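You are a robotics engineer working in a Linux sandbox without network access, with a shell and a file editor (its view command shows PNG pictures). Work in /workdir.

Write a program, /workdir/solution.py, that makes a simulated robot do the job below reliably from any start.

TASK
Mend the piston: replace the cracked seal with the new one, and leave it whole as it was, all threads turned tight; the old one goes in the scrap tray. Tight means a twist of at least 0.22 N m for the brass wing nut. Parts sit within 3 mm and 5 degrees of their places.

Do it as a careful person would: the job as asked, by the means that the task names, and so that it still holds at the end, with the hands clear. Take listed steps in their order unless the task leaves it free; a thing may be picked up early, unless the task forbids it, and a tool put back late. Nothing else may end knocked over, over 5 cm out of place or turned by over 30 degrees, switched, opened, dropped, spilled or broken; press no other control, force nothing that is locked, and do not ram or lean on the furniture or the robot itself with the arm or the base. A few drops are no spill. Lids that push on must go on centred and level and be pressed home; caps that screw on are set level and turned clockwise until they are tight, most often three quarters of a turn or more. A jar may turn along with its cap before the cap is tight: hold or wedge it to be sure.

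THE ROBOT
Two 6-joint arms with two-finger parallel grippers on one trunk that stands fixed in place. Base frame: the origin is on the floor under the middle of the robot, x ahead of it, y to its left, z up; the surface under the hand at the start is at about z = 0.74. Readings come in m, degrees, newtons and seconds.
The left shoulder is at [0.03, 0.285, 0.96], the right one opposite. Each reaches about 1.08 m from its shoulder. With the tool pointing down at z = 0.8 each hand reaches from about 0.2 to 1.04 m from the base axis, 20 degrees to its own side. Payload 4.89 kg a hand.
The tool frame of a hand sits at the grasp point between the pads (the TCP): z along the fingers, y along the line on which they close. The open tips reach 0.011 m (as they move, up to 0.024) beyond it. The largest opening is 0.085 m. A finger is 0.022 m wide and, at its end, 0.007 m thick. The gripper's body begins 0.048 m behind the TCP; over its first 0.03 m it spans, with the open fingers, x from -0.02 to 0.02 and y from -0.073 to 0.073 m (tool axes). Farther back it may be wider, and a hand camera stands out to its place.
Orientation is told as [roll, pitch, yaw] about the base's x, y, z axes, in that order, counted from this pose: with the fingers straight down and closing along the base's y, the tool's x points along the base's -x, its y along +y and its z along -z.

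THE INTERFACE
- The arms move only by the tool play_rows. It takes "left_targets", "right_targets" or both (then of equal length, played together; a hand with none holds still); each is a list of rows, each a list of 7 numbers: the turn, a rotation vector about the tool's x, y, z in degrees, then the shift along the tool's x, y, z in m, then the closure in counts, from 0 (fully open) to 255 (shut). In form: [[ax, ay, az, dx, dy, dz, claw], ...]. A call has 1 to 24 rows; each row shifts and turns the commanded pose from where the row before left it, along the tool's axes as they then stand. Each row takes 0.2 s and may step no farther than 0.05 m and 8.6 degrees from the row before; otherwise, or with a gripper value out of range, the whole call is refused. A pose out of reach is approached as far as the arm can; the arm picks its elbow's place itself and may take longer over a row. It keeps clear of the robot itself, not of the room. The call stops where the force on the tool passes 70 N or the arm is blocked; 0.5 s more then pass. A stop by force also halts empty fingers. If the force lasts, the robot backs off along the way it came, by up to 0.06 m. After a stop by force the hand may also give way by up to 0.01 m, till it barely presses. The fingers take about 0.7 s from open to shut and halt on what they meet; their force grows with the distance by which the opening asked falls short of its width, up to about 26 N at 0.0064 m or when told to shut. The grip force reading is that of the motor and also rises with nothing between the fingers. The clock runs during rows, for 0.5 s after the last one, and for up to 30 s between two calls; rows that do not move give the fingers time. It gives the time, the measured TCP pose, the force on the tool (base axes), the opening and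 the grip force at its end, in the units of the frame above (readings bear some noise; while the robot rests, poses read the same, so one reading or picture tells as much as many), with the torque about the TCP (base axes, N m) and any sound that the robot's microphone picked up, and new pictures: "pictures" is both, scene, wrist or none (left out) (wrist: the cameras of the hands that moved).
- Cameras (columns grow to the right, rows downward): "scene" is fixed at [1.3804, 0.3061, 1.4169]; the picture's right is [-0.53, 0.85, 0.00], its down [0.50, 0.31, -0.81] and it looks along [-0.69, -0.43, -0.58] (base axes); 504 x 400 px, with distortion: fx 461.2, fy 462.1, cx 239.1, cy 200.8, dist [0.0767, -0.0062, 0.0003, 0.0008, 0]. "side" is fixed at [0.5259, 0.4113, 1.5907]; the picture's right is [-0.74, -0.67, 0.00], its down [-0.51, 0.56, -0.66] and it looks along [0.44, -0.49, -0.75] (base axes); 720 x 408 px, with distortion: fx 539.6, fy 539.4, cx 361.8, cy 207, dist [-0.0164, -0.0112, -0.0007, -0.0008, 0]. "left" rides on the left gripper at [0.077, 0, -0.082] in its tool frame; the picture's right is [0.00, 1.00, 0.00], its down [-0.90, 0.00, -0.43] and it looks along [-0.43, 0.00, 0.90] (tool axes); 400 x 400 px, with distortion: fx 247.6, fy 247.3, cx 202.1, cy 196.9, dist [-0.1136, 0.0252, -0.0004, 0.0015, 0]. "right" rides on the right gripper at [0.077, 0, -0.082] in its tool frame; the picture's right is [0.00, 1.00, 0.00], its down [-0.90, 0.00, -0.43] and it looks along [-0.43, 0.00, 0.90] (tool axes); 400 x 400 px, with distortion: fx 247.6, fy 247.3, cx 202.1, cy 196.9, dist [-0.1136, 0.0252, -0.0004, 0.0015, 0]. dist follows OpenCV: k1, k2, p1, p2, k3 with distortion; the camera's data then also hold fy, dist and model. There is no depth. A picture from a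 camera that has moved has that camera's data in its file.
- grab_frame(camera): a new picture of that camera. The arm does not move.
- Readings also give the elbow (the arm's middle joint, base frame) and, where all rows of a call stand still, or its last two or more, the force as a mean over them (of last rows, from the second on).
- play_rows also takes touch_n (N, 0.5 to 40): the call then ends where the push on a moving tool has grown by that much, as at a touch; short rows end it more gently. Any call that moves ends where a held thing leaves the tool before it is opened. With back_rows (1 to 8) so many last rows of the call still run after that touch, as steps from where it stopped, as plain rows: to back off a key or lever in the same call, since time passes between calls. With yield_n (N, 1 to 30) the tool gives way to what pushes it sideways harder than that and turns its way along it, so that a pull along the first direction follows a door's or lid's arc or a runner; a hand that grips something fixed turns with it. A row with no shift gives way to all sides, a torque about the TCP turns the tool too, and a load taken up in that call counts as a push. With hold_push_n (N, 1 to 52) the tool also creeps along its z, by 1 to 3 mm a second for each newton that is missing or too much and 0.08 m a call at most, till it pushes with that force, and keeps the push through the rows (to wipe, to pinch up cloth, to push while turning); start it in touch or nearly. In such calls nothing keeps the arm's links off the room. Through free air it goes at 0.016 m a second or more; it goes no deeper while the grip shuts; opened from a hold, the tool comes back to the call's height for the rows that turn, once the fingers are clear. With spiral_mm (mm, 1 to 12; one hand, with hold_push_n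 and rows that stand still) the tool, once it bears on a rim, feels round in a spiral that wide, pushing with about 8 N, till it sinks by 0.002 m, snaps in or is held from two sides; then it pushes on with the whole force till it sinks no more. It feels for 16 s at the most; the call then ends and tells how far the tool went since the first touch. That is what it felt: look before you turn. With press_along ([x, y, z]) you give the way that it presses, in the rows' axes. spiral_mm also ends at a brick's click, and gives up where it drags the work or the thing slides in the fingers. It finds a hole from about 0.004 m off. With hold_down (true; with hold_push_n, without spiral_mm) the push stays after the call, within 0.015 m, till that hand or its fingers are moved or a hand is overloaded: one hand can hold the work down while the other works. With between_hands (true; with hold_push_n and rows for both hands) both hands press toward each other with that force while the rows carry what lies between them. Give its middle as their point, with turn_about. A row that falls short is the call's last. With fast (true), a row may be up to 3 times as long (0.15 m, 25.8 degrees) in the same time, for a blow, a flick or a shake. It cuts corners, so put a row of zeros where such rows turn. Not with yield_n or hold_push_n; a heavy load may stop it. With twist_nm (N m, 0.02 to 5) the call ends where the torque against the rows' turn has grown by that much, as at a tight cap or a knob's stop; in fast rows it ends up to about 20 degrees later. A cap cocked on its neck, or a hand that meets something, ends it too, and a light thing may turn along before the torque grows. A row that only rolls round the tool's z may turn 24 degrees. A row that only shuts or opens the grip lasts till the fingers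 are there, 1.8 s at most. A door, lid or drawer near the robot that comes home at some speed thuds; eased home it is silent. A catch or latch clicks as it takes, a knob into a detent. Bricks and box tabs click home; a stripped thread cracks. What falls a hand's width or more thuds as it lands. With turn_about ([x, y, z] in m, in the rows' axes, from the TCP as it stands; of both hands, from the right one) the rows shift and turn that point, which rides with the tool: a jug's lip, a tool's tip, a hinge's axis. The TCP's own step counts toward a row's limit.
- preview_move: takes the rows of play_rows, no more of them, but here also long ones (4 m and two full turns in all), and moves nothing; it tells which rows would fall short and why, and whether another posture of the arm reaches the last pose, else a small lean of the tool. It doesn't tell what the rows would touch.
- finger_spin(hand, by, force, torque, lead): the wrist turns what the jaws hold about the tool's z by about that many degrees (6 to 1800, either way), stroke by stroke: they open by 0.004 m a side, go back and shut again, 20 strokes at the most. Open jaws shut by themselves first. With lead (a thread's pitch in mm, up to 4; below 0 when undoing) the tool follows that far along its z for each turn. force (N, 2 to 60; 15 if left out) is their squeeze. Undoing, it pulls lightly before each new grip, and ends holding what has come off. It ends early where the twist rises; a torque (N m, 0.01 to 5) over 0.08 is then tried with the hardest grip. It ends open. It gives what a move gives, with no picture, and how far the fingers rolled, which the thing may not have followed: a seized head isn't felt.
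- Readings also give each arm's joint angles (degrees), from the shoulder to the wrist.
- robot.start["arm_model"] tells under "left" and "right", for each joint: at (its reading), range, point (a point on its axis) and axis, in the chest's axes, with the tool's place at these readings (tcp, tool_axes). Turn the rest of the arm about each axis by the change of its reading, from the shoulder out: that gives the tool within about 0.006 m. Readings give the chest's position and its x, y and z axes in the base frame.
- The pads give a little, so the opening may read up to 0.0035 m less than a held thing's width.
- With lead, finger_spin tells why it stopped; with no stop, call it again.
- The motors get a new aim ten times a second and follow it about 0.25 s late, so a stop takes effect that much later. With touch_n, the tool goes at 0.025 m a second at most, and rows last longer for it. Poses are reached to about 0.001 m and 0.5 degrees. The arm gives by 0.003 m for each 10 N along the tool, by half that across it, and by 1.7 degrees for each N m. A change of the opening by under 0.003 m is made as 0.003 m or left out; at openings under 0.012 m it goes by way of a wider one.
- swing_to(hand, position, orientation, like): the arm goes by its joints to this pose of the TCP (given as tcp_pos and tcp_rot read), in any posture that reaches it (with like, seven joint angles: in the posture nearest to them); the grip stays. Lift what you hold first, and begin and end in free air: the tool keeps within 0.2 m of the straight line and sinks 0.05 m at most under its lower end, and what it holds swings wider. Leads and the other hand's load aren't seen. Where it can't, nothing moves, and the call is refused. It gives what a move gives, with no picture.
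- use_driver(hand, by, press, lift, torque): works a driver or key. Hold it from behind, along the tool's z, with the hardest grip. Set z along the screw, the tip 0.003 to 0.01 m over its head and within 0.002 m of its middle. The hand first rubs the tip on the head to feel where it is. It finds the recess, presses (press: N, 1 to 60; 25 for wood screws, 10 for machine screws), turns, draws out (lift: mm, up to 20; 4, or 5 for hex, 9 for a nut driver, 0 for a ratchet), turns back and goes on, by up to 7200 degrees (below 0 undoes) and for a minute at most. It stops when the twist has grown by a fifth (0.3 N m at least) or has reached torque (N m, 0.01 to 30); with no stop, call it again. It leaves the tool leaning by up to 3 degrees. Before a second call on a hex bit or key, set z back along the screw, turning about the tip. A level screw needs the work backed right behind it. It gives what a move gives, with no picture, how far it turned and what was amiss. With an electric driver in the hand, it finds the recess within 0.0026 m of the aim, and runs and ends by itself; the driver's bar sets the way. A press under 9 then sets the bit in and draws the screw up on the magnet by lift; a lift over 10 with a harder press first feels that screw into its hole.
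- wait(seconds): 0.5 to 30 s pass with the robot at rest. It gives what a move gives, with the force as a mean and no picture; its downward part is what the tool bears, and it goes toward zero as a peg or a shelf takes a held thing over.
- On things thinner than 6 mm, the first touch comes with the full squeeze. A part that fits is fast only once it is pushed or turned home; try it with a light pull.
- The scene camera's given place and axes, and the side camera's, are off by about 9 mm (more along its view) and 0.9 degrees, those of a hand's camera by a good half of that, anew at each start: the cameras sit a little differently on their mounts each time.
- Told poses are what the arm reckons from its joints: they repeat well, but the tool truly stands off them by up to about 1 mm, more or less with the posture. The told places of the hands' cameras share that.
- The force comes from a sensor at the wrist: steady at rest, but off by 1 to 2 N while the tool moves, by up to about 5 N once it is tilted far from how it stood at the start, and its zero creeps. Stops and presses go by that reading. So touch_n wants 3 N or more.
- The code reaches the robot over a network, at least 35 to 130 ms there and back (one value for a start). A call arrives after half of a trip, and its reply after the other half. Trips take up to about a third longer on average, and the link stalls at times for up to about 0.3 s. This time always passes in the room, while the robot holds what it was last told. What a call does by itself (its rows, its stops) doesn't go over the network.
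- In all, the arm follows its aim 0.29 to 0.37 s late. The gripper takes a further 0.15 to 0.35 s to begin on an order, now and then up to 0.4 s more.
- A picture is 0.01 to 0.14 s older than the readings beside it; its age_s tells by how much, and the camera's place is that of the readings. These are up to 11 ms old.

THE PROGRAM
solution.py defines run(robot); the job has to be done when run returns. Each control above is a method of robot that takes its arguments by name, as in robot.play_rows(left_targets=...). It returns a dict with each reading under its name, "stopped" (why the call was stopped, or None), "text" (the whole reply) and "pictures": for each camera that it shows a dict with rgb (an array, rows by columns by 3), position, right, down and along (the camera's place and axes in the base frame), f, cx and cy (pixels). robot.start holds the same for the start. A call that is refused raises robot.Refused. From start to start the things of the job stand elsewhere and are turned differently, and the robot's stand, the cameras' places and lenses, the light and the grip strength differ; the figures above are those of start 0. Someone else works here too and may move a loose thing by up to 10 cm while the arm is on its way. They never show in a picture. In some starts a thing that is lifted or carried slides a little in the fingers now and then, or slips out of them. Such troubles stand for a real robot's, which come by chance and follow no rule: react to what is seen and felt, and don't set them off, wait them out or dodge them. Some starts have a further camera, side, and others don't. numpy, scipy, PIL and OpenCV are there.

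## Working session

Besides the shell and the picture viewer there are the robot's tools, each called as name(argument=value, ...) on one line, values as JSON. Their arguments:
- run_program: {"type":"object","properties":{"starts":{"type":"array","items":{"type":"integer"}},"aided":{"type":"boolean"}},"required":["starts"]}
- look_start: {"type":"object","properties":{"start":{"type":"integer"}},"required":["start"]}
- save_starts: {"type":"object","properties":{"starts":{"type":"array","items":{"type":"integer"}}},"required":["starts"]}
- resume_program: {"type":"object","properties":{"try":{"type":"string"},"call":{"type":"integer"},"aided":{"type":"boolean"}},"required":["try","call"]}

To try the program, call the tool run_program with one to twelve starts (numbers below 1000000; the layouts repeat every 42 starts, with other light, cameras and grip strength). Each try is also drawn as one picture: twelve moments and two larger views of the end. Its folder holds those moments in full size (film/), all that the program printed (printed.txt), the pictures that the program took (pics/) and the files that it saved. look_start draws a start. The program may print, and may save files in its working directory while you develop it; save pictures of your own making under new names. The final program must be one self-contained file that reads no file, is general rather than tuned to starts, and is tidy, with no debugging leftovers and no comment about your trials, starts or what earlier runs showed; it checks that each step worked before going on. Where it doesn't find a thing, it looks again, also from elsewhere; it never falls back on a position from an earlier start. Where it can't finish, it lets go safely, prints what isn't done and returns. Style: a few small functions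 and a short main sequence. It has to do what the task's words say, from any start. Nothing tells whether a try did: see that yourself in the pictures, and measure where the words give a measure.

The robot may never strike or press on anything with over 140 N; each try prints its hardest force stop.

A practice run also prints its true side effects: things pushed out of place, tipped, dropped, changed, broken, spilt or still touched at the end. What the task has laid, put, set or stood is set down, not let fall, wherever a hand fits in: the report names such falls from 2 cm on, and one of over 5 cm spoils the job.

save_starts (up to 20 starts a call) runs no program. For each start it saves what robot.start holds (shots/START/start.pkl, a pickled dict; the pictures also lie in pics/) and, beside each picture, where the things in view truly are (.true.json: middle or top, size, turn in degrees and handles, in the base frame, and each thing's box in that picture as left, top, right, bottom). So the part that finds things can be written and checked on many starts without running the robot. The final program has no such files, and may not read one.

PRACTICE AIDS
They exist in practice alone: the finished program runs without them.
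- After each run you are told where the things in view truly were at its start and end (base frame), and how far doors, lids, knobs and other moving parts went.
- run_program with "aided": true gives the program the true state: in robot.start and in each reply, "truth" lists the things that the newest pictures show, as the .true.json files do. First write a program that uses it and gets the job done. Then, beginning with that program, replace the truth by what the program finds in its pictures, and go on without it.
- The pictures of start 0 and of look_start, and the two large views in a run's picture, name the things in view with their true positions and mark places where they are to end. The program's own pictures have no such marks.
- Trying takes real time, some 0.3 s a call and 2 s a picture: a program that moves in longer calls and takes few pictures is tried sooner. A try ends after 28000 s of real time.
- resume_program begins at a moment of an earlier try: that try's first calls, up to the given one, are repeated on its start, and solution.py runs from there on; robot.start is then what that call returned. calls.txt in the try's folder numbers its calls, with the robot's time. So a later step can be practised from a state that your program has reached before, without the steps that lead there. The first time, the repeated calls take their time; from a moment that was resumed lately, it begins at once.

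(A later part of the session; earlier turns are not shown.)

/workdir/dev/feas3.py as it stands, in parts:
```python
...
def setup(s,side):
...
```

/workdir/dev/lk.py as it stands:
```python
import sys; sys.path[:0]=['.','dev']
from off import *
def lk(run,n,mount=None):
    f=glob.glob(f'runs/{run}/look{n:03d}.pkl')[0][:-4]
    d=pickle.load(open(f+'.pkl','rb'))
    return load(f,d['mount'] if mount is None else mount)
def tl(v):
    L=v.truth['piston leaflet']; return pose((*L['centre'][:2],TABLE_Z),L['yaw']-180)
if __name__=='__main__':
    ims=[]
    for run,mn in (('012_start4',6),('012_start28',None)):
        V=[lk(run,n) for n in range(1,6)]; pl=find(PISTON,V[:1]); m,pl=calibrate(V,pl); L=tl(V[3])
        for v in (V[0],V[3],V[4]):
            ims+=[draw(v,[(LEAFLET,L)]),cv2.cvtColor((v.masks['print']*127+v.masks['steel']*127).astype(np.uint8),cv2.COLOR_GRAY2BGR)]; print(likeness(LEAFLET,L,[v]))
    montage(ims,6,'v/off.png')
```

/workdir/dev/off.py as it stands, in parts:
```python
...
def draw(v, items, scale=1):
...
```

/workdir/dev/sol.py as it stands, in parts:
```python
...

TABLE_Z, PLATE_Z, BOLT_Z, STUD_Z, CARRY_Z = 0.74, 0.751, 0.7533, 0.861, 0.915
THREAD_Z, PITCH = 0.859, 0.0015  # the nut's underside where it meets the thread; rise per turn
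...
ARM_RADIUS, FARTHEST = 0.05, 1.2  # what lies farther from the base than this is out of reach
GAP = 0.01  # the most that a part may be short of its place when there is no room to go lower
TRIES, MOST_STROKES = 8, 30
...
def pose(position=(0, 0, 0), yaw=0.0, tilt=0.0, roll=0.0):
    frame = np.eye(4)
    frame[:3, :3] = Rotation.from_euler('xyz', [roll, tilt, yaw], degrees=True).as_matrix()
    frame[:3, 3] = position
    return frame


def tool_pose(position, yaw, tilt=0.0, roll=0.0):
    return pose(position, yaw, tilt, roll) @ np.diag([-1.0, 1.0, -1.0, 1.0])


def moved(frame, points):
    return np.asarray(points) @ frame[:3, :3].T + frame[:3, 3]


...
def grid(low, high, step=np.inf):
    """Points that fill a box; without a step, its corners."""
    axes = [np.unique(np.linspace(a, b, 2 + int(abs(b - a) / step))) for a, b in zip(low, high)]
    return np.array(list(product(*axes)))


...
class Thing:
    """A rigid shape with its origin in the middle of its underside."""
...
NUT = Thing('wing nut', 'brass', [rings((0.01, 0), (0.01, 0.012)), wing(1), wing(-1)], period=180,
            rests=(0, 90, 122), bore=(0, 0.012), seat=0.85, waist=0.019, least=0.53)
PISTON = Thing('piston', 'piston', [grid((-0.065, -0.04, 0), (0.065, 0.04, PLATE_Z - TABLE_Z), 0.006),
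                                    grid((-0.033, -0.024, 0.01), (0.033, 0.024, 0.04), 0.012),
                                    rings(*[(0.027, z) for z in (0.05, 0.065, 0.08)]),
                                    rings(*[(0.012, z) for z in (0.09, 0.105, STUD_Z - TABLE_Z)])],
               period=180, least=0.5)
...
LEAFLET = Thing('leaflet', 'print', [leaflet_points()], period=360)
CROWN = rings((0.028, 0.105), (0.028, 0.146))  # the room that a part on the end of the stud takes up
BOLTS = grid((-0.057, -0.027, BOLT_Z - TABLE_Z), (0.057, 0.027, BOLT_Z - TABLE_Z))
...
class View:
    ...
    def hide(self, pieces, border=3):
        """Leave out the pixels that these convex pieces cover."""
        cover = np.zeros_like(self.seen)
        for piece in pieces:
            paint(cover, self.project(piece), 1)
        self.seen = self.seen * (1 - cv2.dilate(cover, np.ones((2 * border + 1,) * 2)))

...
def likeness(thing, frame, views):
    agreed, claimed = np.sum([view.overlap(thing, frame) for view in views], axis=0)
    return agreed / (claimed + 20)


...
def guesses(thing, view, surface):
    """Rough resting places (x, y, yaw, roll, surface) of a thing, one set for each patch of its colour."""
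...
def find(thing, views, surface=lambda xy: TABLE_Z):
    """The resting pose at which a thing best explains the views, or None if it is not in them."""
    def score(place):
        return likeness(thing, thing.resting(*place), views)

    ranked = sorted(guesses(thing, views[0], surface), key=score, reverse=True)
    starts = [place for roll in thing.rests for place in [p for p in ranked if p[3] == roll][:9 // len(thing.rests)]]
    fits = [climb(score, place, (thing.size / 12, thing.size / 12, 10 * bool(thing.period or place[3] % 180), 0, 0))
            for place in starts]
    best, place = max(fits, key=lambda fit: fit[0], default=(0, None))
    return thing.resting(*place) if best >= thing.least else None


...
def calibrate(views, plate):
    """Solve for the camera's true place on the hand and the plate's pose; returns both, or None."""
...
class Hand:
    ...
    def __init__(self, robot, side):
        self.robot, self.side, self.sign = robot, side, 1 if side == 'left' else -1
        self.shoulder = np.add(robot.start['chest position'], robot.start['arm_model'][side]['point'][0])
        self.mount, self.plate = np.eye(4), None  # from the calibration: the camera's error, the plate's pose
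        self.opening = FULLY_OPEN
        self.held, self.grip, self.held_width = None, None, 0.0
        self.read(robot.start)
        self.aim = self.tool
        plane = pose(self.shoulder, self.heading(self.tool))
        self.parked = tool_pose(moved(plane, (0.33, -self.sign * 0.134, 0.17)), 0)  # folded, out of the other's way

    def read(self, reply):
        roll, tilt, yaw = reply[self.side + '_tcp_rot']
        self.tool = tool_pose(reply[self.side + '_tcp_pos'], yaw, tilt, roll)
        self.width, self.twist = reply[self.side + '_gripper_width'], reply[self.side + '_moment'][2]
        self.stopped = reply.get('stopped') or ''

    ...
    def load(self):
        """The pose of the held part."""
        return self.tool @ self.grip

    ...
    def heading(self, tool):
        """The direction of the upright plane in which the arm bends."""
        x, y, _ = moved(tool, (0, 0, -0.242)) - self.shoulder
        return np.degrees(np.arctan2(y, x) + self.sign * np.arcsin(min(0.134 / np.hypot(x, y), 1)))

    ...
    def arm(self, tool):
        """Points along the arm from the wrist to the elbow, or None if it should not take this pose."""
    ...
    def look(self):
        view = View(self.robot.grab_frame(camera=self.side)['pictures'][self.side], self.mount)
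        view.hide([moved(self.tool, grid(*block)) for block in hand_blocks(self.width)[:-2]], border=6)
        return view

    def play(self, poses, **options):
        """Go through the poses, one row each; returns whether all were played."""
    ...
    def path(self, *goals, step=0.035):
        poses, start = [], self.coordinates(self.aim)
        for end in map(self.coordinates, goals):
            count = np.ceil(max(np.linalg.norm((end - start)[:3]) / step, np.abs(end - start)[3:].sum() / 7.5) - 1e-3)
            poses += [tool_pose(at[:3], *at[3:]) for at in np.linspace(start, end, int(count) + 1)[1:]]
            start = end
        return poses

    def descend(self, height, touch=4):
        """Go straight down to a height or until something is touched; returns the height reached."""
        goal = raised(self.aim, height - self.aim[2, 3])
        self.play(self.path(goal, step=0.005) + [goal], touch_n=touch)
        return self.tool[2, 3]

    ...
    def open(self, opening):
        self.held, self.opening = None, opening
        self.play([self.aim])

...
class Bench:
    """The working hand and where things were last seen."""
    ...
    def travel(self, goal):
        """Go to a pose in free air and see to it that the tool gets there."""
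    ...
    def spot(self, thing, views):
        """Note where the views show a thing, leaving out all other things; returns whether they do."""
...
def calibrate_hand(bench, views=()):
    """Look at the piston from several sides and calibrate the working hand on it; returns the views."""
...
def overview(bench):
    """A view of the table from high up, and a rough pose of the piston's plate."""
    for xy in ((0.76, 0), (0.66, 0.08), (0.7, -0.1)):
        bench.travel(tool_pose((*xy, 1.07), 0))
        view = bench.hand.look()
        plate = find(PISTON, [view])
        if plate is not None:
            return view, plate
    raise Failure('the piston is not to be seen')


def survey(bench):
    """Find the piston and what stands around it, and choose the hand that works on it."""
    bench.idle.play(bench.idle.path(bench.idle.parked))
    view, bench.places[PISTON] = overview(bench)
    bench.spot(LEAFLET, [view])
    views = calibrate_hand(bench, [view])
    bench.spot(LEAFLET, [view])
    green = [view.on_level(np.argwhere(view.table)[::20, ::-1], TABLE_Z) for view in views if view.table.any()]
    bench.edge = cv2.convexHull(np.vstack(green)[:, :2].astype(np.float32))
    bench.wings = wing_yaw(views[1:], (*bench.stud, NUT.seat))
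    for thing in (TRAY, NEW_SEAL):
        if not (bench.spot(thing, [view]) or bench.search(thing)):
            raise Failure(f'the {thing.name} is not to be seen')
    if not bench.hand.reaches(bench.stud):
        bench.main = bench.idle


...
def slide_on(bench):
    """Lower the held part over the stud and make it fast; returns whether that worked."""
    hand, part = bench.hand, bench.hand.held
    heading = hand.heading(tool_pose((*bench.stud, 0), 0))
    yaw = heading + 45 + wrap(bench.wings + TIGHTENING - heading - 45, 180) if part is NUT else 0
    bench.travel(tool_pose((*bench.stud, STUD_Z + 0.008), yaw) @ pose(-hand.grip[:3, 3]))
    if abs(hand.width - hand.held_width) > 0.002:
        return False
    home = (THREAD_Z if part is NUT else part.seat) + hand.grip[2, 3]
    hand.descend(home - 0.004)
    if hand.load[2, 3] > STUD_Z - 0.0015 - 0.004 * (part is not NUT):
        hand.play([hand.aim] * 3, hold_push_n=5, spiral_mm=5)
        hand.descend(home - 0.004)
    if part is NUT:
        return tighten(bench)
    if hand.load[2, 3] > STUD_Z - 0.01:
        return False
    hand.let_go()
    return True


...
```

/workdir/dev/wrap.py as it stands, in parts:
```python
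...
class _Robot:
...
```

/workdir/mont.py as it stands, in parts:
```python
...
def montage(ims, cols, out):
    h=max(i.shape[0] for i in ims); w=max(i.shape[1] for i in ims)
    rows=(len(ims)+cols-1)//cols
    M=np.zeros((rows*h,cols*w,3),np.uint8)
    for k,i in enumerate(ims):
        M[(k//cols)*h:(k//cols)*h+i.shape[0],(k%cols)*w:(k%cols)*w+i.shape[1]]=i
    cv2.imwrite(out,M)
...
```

```bash
cd /workdir && python3 - <<'E'
import re
s=open('dev/sol.py').read()
s=s.replace("""    ranked = sorted(guesses(thing, views[0], surface), key=score, reverse=True)
""","""    ranked = sorted((place for view in views for place in guesses(thing, view, surface)), key=score, reverse=True)
""")
open('dev/sol.py','w').write(s)
E
cat > dev/lk9.py <<'E'
from lk import *
def err(fr,L): 
    if fr is None: return 'none'
    e=np.linalg.solve(L,fr); return '%4.0f %4.0f %4.0f'%(e[0,3]*1000,e[1,3]*1000,np.degrees(np.arctan2(e[1,0],e[0,0])))
D=sorted(glob.glob('runs/01[346]_*'))
for d in D[int(sys.argv[1])::2]:
    run=d[5:]
    V=[lk(run,n,np.eye(4)) for n in range(1,6)]
    pl=find(PISTON,V[:1]); m,pl=calibrate(V,pl)
    T=[x for x in V if 'piston leaflet' in x.truth]
    L=tl(T[0]) if T else np.eye(4)
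    for v in V: v.hide([moved(pl,p) for p in PISTON.pieces[1:]+[CROWN]])
    W=[V[0]]+V[2:]; t0=time.time()
    fr=find(LEAFLET,W)
    print(run,'| 4',err(fr,L),fr is not None and '%.2f true %.2f'%(likeness(LEAFLET,fr,W),likeness(LEAFLET,L,W)),'%.1fs'%(time.time()-t0),flush=True)
E
(timeout 550 python3 dev/lk9.py 0 > /tmp/a0.txt &  timeout 550 python3 dev/lk9.py 1 > /tmp/a1.txt; wait); cat /tmp/a0.txt /tmp/a1.txt | sort
```

```text
013_start0 | 4    4   -1   -0 0.86 true 0.85 3.5s
013_start1 | 4   -3   -4   -1 0.68 true 0.67 3.7s
013_start13 | 4    2   -2    0 0.96 true 0.94 5.0s
013_start2 | 4   -3   -2   -0 0.92 true 0.91 3.9s
013_start26 | 4    2    0    1 0.82 true 0.82 3.7s
013_start28 | 4    7  -31  -10 0.74 true 0.71 3.9s
013_start3 | 4   -0   -2   -1 0.96 true 0.95 3.8s
013_start32 | 4   -0   -2    0 0.96 true 0.95 4.6s
013_start40 | 4   -1   -1   -0 0.89 true 0.89 4.1s
013_start7 | 4   -1   -1    0 0.88 true 0.88 4.3s
014_start0 | 4   -2  -11   -4 0.84 true 0.83 3.5s
014_start12 | 4   -7    1   -0 0.91 true 0.91 4.4s
014_start17 | 4  -19  -25  -12 0.87 true 0.83 3.8s
014_start18 | 4   -1   -2   -1 0.95 true 0.93 4.0s
014_start22 | 4    6   -3   -1 0.78 true 0.77 4.0s
014_start26 | 4    1   -1    0 0.80 true 0.79 4.5s
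014_start28 | 4    5  -32  -11 0.74 true 0.71 3.6s
014_start33 | 4   20   -0    1 0.98 true 0.97 4.6s
014_start40 | 4   -1   -0   -0 0.90 true 0.89 4.3s
014_start7 | 4   -1   -1    1 0.91 true 0.91 3.8s
014_start8 | 4    0   -0    0 0.87 true 0.87 4.2s
014_start9 | 4    0   -1    0 0.97 true 0.97 4.1s
016_start52 | 4   -0   -1   -0 0.95 true 0.94 4.1s
016_start56 | 4   -1   -1    0 0.86 true 0.86 3.7s
016_start57 | 4    1   -1    1 0.82 true 0.81 3.8s
016_start58 | 4    0   -1   -0 0.94 true 0.93 4.9s
016_start61 | 4    1    2    1 0.96 true 0.96 4.0s
016_start62 | 4   -2   -2   -1 0.90 true 0.89 4.0s
016_start63 | 4   -5   -1   -1 0.90 true 0.89 4.3s
016_start65 | 4 -108   -2    1 0.94 true 0.86 4.9s
016_start66 | 4   -3   -2   -0 0.89 true 0.88 5.0s
016_start67 | 4   10    0    0 0.98 true 0.98 4.6s
016_start69 | 4   -1   -1   -0 0.99 true 0.99 3.3s
016_start71 | 4  -17   -3   -0 0.89 true 0.87 4.6s
```

```bash
cd /workdir && cat > dev/lk10.py <<'E'
from lk import *
ims=[]
for run in ('016_start65','014_start28','014_start17','014_start22'):
    V=[lk(run,n,np.eye(4)) for n in range(1,6)]
    pl=find(PISTON,V[:1]); m,pl=calibrate(V,pl)
    T=[x for x in V if 'piston leaflet' in x.truth]; L=tl(T[0])
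    for v in V: v.hide([moved(pl,p) for p in PISTON.pieces[1:]+[CROWN]])
    for v in [V[0]]+V[2:]:
        im=draw(v,[(LEAFLET,L)]); 
        cs=cv2.findContours((v.masks['print']>0.5).astype(np.uint8),cv2.RETR_LIST,cv2.CHAIN_APPROX_NONE)[0]; cv2.drawContours(im,cs,-1,(0,255,0),1)
        ims.append(im)
montage(ims,4,'v/off.png')
E
python3 dev/lk10.py
```

```text
(no output)
```

View /workdir/v/off.png

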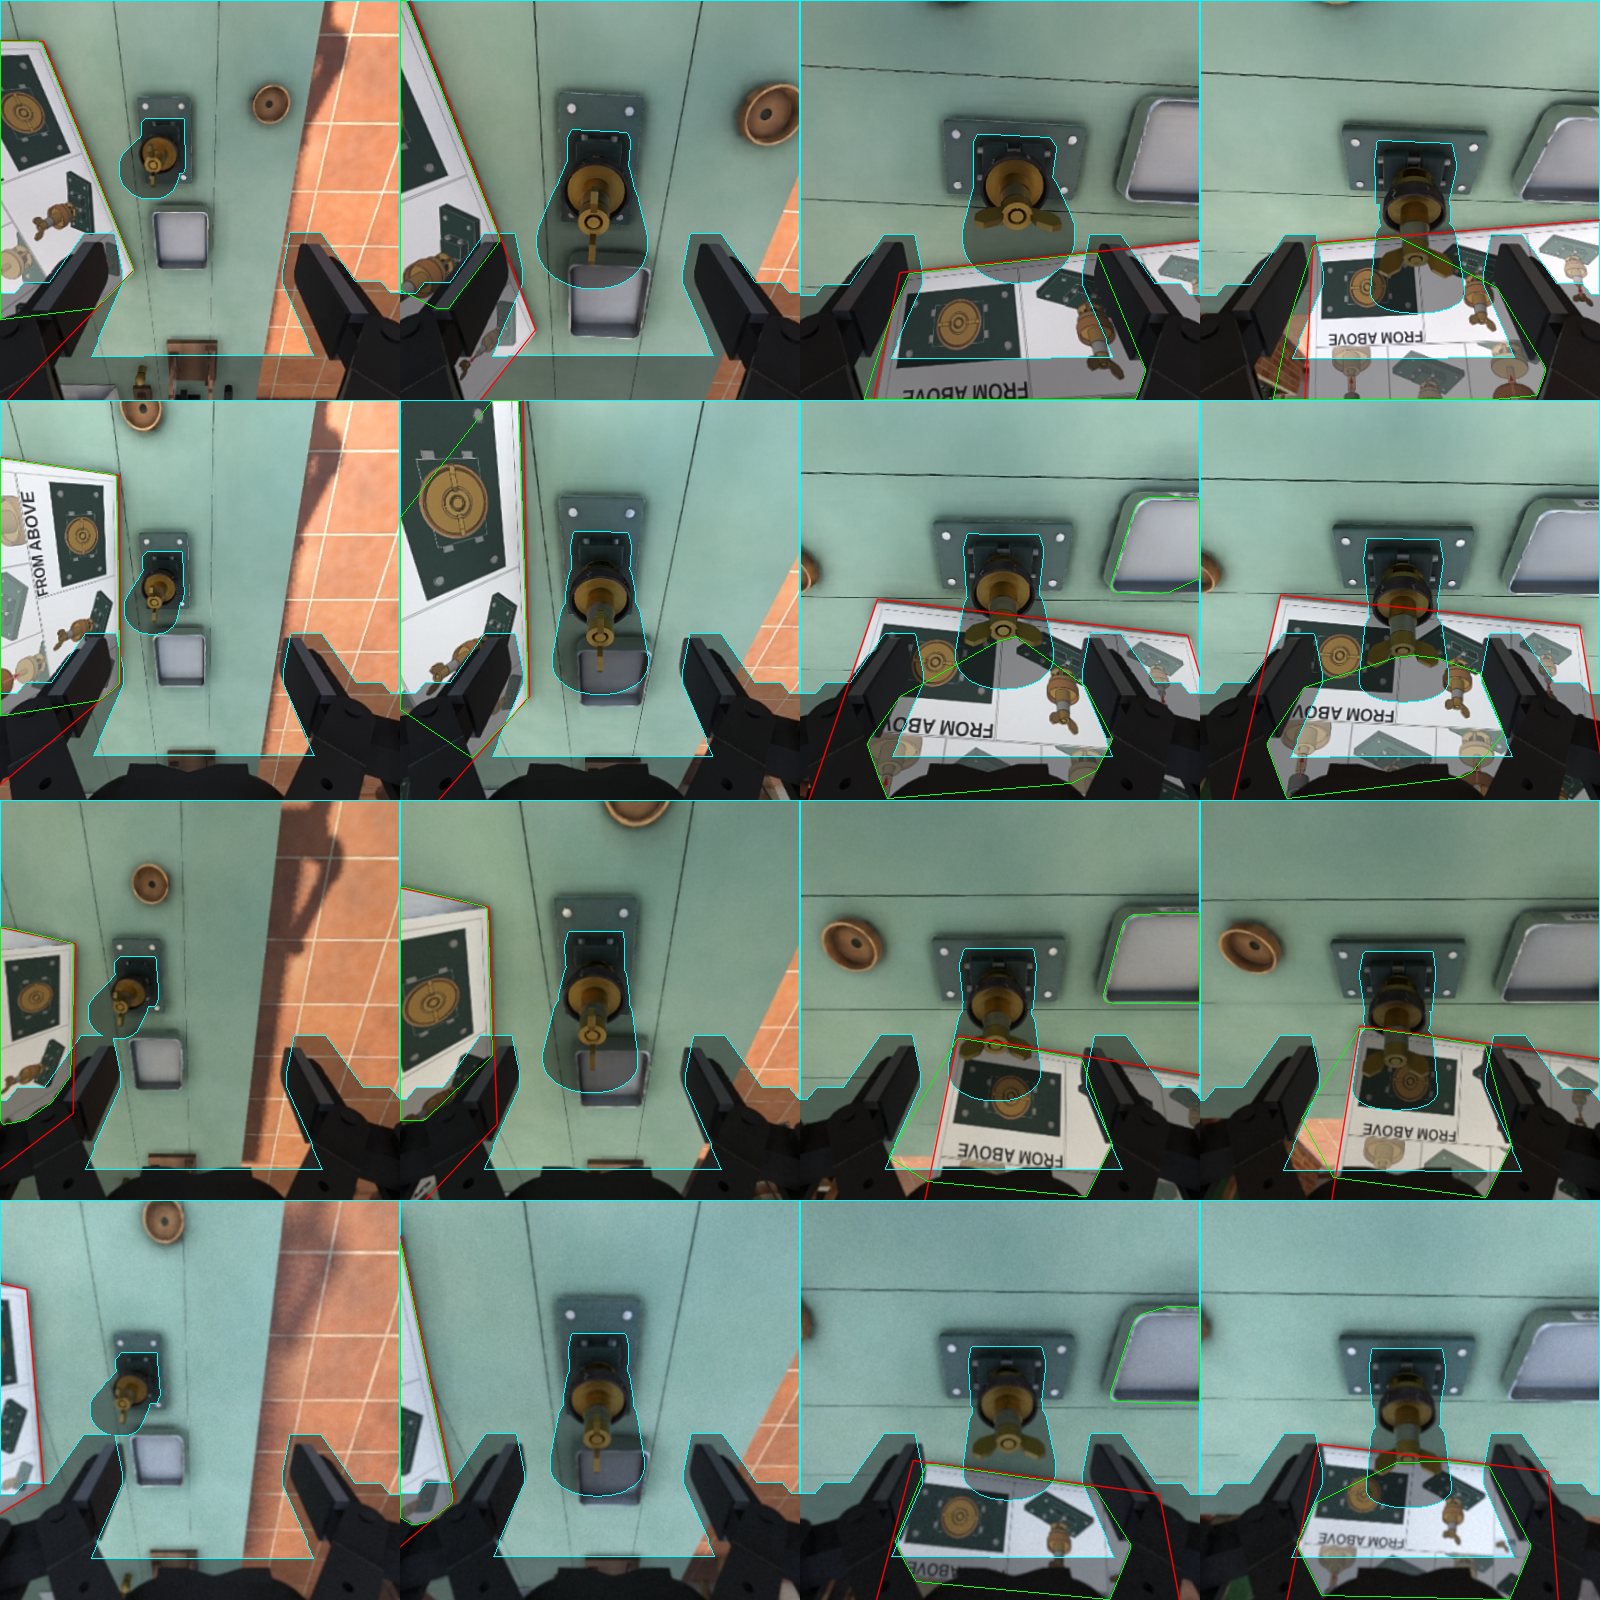

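```bash
cd /workdir && cat > dev/lay.py <<'E'
from feas3 import *
for s in range(42):
    b,c,L=setup(s,'left')
    print(s,np.round(c,2),L and (np.round(L['centre'][:2],2),np.round(np.array(L['centre'][:2])-c,2),L['yaw']),'R',np.round(b.idle.aim[:3,3],2),'%.0f'%b.idle.heading(b.idle.aim),'L',np.round(b.hand.aim[:3,3],2),'%.0f'%b.hand.heading(b.hand.aim), b.hand.arm(tool_pose((0.74,0,1.07),-90,-25)) is not None)
E
python3 dev/lay.py; cat dev/e10.py | head -30; head -c 1500 dev/base.py
```

```text
0 [ 0.83 -0.11] (array([ 0.88, -0.32]), array([ 0.05, -0.21]), 164.0) R [ 0.51 -0.24  1.11] 6 L [0.53 0.18 1.14] -13 True
1 [ 0.78 -0.06] (array([ 0.9 , -0.34]), array([ 0.12, -0.28]), 168.0) R [ 0.48 -0.28  1.13] 0 L [0.53 0.19 1.06] -11 True
2 [0.78 0.04] (array([ 0.9 , -0.17]), array([ 0.12, -0.21]), 172.0) R [ 0.53 -0.19  1.14] 12 L [0.51 0.31 1.09] 3 True
3 [ 0.83 -0.06] (array([ 0.88, -0.35]), array([ 0.05, -0.29]), 160.0) R [ 0.58 -0.31  1.06] -3 L [0.54 0.14 1.1 ] -17 True
4 [ 0.78 -0.01] (array([ 0.91, -0.29]), array([ 0.13, -0.28]), -174.0) R [ 0.57 -0.25  1.09] 4 L [0.56 0.29 1.06] 1 True
5 [ 0.78 -0.01] (array([ 0.67, -0.19]), array([-0.11, -0.18]), -173.0) R [ 0.66 -0.29  1.07] -1 L [0.67 0.26 1.07] -2 True
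6 [ 0.78 -0.01] (array([ 0.86, -0.27]), array([ 0.08, -0.26]), -180.0) R [ 0.58 -0.23  1.09] 6 L [0.54 0.16 1.07] -15 True
7 [ 0.78 -0.11] (array([ 0.79, -0.32]), array([ 0.01, -0.2 ]), 178.0) R [ 0.61 -0.3   1.13] -2 L [0.55 0.1  1.13] -20 True
8 [ 0.78 -0.11] (array([ 0.85, -0.28]), array([ 0.07, -0.17]), 173.0) R [ 0.56 -0.31  1.13] -2 L [0.52 0.2  1.1 ] -10 True
9 [ 0.78 -0.16] (array([ 0.72, -0.36]), array([-0.06, -0.19]), 174.0) R [ 0.59 -0.34  1.13] -5 L [0.55 0.12 1.09] -18 True
10 [0.78 0.04] (array([ 0.84, -0.13]), array([ 0.05, -0.17]), 177.0) R [ 0.62 -0.16  1.06] 13 L [0.52 0.21 1.15] -9 True
11 [ 0.78 -0.06] (array([ 0.7 , -0.32]), array([-0.08, -0.26]), -166.0) R [ 0.51 -0.23  1.14] 7 L [0.62 0.19 1.09] -10 True
12 [ 0.78 -0.11] (array([ 0.81, -0.37]), array([ 0.03, -0.26]), -163.0) R [ 0.49 -0.27  1.09] 2 L [0.53 0.17 1.06] -13 True
13 [ 0.78 -0.06] (array([ 0.7 , -0.32]), array([-0.08, -0.26]), -179.0) R [ 0.58 -0.31  1.13] -3 L [0.57 0.22 1.06] -8 True
14 [0.78 0.04] (array([ 0.89, -0.21]), array([ 0.11, -0.25]), -166.0) R [ 0.57 -0.24  1.08] 5 L [0.54 0.34 1.14] 7 True
15 [ 0.78 -0.06] (array([ 0.81, -0.26]), array([ 0.03, -0.2 ]), 173.0) R [ 0.64 -0.26  1.06] 3 L [0.53 0.17 1.15] -13 True
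16 [ 0.78 -0.06] (array([ 0.66, -0.31]), array([-0.12, -0.25]), -166.0) R [ 0.5  -0.26  1.11] 4 L [0.58 0.19 1.13] -11 True
17 [ 0.83 -0.11] (array([ 0.95, -0.36]), array([ 0.12, -0.25]), 167.0) R [ 0.6  -0.36  1.16] -8 L [0.58 0.14 1.07] -15 True
18 [ 0.83 -0.11] (array([ 0.78, -0.35]), array([-0.05, -0.24]), -179.0) R [ 0.59 -0.38  1.16] -10 L [0.53 0.18 1.13] -12 True
19 [ 0.78 -0.06] (array([ 0.84, -0.32]), array([ 0.06, -0.26]), 161.0) R [ 0.67 -0.29  1.07] -1 L [0.53 0.17 1.05] -13 True
20 [ 0.78 -0.06] (array([ 0.91, -0.28]), array([ 0.13, -0.22]), 163.0) R [ 0.61 -0.28  1.14] 1 L [0.56 0.24 1.13] -6 True
21 [0.78 0.04] (array([ 0.86, -0.22]), array([ 0.08, -0.26]), -178.0) R [ 0.52 -0.21  1.05] 9 L [0.53 0.31 1.07] 3 True
22 [ 0.83 -0.11] (array([ 0.88, -0.41]), array([ 0.05, -0.3 ]), 168.0) R [ 0.49 -0.27  1.14] 2 L [0.54 0.14 1.16] -16 True
23 [ 0.78 -0.06] (array([ 0.86, -0.28]), array([ 0.08, -0.22]), -169.0) R [ 0.64 -0.23  1.05] 5 L [0.62 0.29 1.06] 1 True
24 [ 0.78 -0.01] (array([ 0.8 , -0.25]), array([ 0.02, -0.24]), 175.0) R [ 0.53 -0.18  1.16] 13 L [0.53 0.2  1.15] -11 True
25 [0.78 0.04] (array([ 0.75, -0.26]), array([-0.03, -0.3 ]), -174.0) R [ 0.53 -0.17  1.12] 14 L [0.5  0.25 1.16] -4 True
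26 [ 0.78 -0.06] (array([ 0.8 , -0.26]), array([ 0.02, -0.2 ]), 167.0) R [ 0.64 -0.33  1.08] -4 L [0.64 0.22 1.09] -6 True
27 [0.78 0.04] (array([ 0.78, -0.22]), array([ 0.  , -0.26]), -177.0) R [ 0.53 -0.18  1.12] 12 L [0.5  0.25 1.11] -4 True
28 [ 0.83 -0.06] (array([ 0.87, -0.25]), array([ 0.04, -0.19]), 172.0) R [ 0.51 -0.23  1.16] 7 L [0.62 0.22 1.12] -6 True
29 [0.78 0.04] (array([ 0.79, -0.25]), array([ 0.01, -0.29]), 179.0) R [ 0.54 -0.13  1.13] 17 L [0.57 0.33 1.06] 5 True
30 [0.78 0.04] (array([ 0.76, -0.17]), array([-0.03, -0.21]), -178.0) R [ 0.54 -0.14  1.1 ] 16 L [0.58 0.3  1.1 ] 1 True
31 [ 0.78 -0.01] (array([ 0.8 , -0.28]), array([ 0.02, -0.27]), -178.0) R [ 0.5  -0.26  1.14] 4 L [0.62 0.28 1.14] -1 True
32 [ 0.78 -0.11] (array([ 0.77, -0.36]), array([-0.01, -0.25]), -180.0) R [ 0.51 -0.37  1.15] -11 L [0.55 0.09 1.1 ] -21 True
33 [ 0.83 -0.06] (array([ 0.79, -0.36]), array([-0.04, -0.3 ]), -163.0) R [ 0.52 -0.22  1.15] 9 L [0.51 0.23 1.15] -7 True
34 [ 0.78 -0.06] (array([ 0.67, -0.23]), array([-0.11, -0.17]), -173.0) R [ 0.58 -0.25  1.07] 4 L [0.68 0.29 1.07] 0 True
35 [0.78 0.04] (array([ 0.82, -0.25]), array([ 0.03, -0.29]), -159.0) R [ 0.61 -0.2   1.08] 9 L [0.59 0.31 1.13] 2 True
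36 [ 0.78 -0.06] (array([ 0.76, -0.31]), array([-0.02, -0.25]), -175.0) R [ 0.6  -0.34  1.05] -6 L [0.56 0.25 1.14] -4 True
37 [ 0.78 -0.06] (array([ 0.76, -0.33]), array([-0.02, -0.27]), -171.0) R [ 0.63 -0.27  1.14] 2 L [0.53 0.17 1.14] -13 True
38 [0.78 0.04] (array([ 0.86, -0.14]), array([ 0.08, -0.18]), -171.0) R [ 0.56 -0.2   1.08] 9 L [0.62 0.28 1.06] -0 True
39 [ 0.78 -0.11] (array([ 0.72, -0.32]), array([-0.06, -0.21]), -171.0) R [ 0.61 -0.32  1.12] -3 L [0.6  0.18 1.09] -11 True
40 [0.78 0.04] (array([ 0.84, -0.26]), array([ 0.06, -0.3 ]), -167.0) R [ 0.52 -0.2   1.16] 10 L [0.63 0.31 1.07] 2 True
41 [ 0.78 -0.06] (array([ 0.84, -0.33]), array([ 0.06, -0.27]), -178.0) R [ 0.57 -0.23  1.16] 6 L [0.61 0.22 1.11] -7 True

def run(robot):
    H = Hand(robot, 'left', claw=255); H.say('start')
    H.still(3, hold_push_n=5, spiral_mm=5); H.say('spiral')
    H.move([H.cp[0], H.cp[1], 0.8408], step=0.005, still=1, touch_n=4); H.say('down')
    H.still(3); H.say('rest'); r = H.snap('a'); print(truth(r, 'brass follower'))
import numpy as np, cv2, pickle, json, time
from scipy.spatial.transform import Rotation as Rot
R0 = np.diag([-1., 1., -1.])
def rot_of(rpy): return Rot.from_euler('xyz', rpy, degrees=True).as_matrix() @ R0
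def rpy_of(R): return Rot.from_matrix(R @ R0).as_euler('xyz', degrees=True)
def rv(v): return Rot.from_rotvec(np.radians(v)).as_matrix()
class Hand:
    def __init__(s, robot, side, claw=0):
        s.robot, s.side, s.claw = robot, side, claw
        s.take(robot.start); s.sync()
    def sync(s): s.cp, s.cR = s.p.copy(), s.R.copy()
    def take(s, r):
        s.r = r
        s.p = np.array(r[s.side + '_tcp_pos'], float); s.R = rot_of(r[s.side + '_tcp_rot'])
        s.F = np.array(r[s.side + '_ft_force'], float); s.M = np.array(r[s.side + '_moment'], float)
        s.w = r[s.side + '_gripper_width']; s.q = r[s.side + '_joint angles']
        return r
    def say(s, tag=''):
        extra = [l for l in s.r['text'].split('\n') if not l.startswith(('left', 'right', 'chest', 'time_s'))]
        print(f"{tag:10s} t={s.r['time_s']:.1f} p={np.round(s.p,4)} e={np.round((s.p-s.cp)*1000,1)} rpy={np.round(rpy_of(s.R),1)} F={s.F} M={s.M} w={s.w} ff={s.r[s.side+'_finger_force']} q7={s.q[6]} stop={s.r['stopped']} {extra or ''}")
    def rows(s, rows, **kw):
        r = s.take(s.robot.play_rows(**{s.side + '_targets': [[float(v) for v in r] for r in rows]}, **kw))
        for x in rows:
            s.cp = s.cp + s.cR @ np.array(x[3:6]); s.cR = s.cR @ rv(x[:3])
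        if r['stopped'] or '
```

```bash
cd /workdir && for s in 63 66; do head -8 runs/016_start$s/log.txt | cut -c1-420; done; cat runs/017_start63/printed.txt | cut -c1-300 | head -30; ls runs/016_start63 | head -20
```

```text
   0.0 c0  >> survey
   1.7 c1    play r 8  [518.0 -233.2 1099.9] [0.1 -0.4] e [144.8 17.4 -30.3] F [-0.6 -0.1 -0.4] Mz 0.01 w 85.2 q4 98 the right forearm leant on something, up to 36 N stops so far: 1 stopped in row 6 (right hand): the arm was blocked; the commanded pose is now the measured one
   4.9 c2    play l 12  [759.2 0.1 1070.1] [0.0 0.1] e [-0.8 0.1 0.1] F [0.4 0.7 -0.9] Mz 0.05 w 85.2 q4 31 the right forearm leant on something, up to 11 N stops so far: 1
   4.9 c3    look 1
   4.9 c3    SPOT leaflet 0.99 [863.4 -228.4 872.5] tilt 0 yaw 2 ('err [0.4 -3.4 -0.5]', 0, -178.0)
   4.9 c3    >> calibrate_hand
  10.4 c4      play l 13  [770.6 34.2 920.7] [89.4 0.2] e [-0.2 0.0 0.7] F [-0.1 -0.2 -0.4] Mz 0.01 w 85.2 q4 54 the right forearm leant on something, up to 12 N stops so far: 1
  10.4 c5      look 2
   0.0 c0  >> survey
   2.2 c1    play r 7  [568.8 -315.6 1096.0] [0.1 -0.0] e [168.7 -2.2 -33.8] F [0.4 -0.7 -0.5] Mz 0.00 w 85.3 q4 95 the right forearm leant on something, up to 40 N stops so far: 1 stopped in row 5 (right hand): the arm was blocked; the commanded pose is now the measured one
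   5.4 c2    play l 12  [758.9 -0.5 1070.4] [-0.1 0.1] e [-1.1 -0.5 0.4] F [-0.5 0.7 0.1] Mz 0.00 w 85.3 q4 31 stops so far: 1
   5.4 c3    look 1
   5.4 c3    SPOT leaflet 1.00 [801.5 -244.8 872.5] tilt 0 yaw -5 ('err [-0.5 1.2 -0.5]', 0, 175.0)
   5.4 c3    >> calibrate_hand
  10.8 c4      play l 13  [768.9 -9.3 920.8] [89.4 0.0] e [-0.6 -0.9 0.8] F [-0.5 0.5 0.4] Mz 0.01 w 85.3 q4 48 stops so far: 1
  11.9 c5      play l 2  [769.8 -8.7 919.6] [89.3 0.2] e [0.3 -0.3 -0.4] F [-0.4 0.1 -0.2] Mz 0.00 w 85.3 q4 49 stops so far: 1
calls.txt
film
film.png
log.txt
look001.pkl
look002.pkl
look003.pkl
look004.pkl
look005.pkl
look006.pkl
look007.pkl
look008.pkl
look009.pkl
look010.pkl
look011.pkl
look012.pkl
look013.pkl
look014.pkl
look015.pkl
look016.pklcat: runs/017_start63/printed.txt: No such file or directory
```

```bash
cd /workdir && python3 - <<'E'
s=open('dev/sol.py').read()
def rep(a,b,n=1):
    global s
    assert s.count(a)==n,(a,s.count(a)); s=s.replace(a,b)
rep("""        plane = pose(self.shoulder, self.heading(self.tool))
        self.parked = tool_pose(moved(plane, (0.33, -self.sign * 0.134, 0.17)), 0)  # folded, out of the other's way
""","""        plane = pose(self.shoulder, self.heading(self.tool) - self.sign * SWING)
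        self.parked = tool_pose(moved(plane, (0.33, -self.sign * 0.134, 0.17)), 0)  # folded, out of the other's way
""")
rep("""    def descend(self, height, touch=4):
""","""    def fold(self):
        \"\"\"Park from the starting pose, swinging inward first so that the wrist passes what stands beside the arm.\"\"\"
        swung = moved(pose(self.shoulder, -self.sign * SWING), self.aim[:3, 3] - self.shoulder)
        self.play(self.path(tool_pose(swung, 0), self.parked))

    def descend(self, height, touch=4):
""")
rep("""GAP = 0.01 ""","""SWING = 10  # how much farther inward an arm parks than it starts
GAP = 0.01 """)
rep("""CROWN = rings""","""POST = Thing('post', 'wood', [grid((-0.43, -0.54, 0), (-0.35, -0.46, 0.85), 0.05)])  # measured from the piston
CROWN = rings""")
rep("""    bench.idle.play(bench.idle.path(bench.idle.parked))
    view, bench.places[PISTON] = overview(bench)
    bench.spot(LEAFLET, [view])
    views = calibrate_hand(bench, [view])
    bench.spot(LEAFLET, [view])
""","""    bench.idle.fold()
    view, bench.places[PISTON] = overview(bench)
    bench.places[POST] = pose((*bench.stud, TABLE_Z))
    bench.travel(tool_pose((0.74, 0, HIGH_Z), -90, -25))
    aside = bench.hand.look()
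    bench.spot(LEAFLET, [view, aside])
    views = calibrate_hand(bench, [view])
    aside.camera = aside.told @ bench.hand.mount
    bench.spot(LEAFLET, [view, aside])
""")
rep("tool_pose((*xy, 1.07), 0)","tool_pose((*xy, HIGH_Z), 0)")
rep("""TABLE_Z, PLATE_Z, BOLT_Z, STUD_Z, CARRY_Z = 0.74, 0.751, 0.7533, 0.861, 0.915""","""TABLE_Z, PLATE_Z, BOLT_Z, STUD_Z, CARRY_Z, HIGH_Z = 0.74, 0.751, 0.7533, 0.861, 0.915, 1.07""")
rep("""    hand.descend(home - 0.004)
    if hand.load[2, 3] > STUD_Z - 0.0015 - 0.004 * (part is not NUT):
""","""    if hand.descend(home - 0.004) > home + (0.0005 if part is NUT else 0.004):
""")
open('dev/sol.py','w').write(s)
E
cat > dev/e11.py <<'E'

def run(robot):
    bench = Bench(_Robot(robot))
    bench.idle.fold()
    view, bench.places[PISTON] = overview(bench)
    for p in (tool_pose((0.74, 0, HIGH_Z), -90, -25), tool_pose((0.72, 0.03, HIGH_Z), -90, -40), tool_pose((0.70, 0.0, HIGH_Z), -45, -25)):
        bench.travel(p); bench.hand.look()
E
cat dev/sol.py dev/wrap.py dev/e11.py > solution.py
```

```text
(no output)
```

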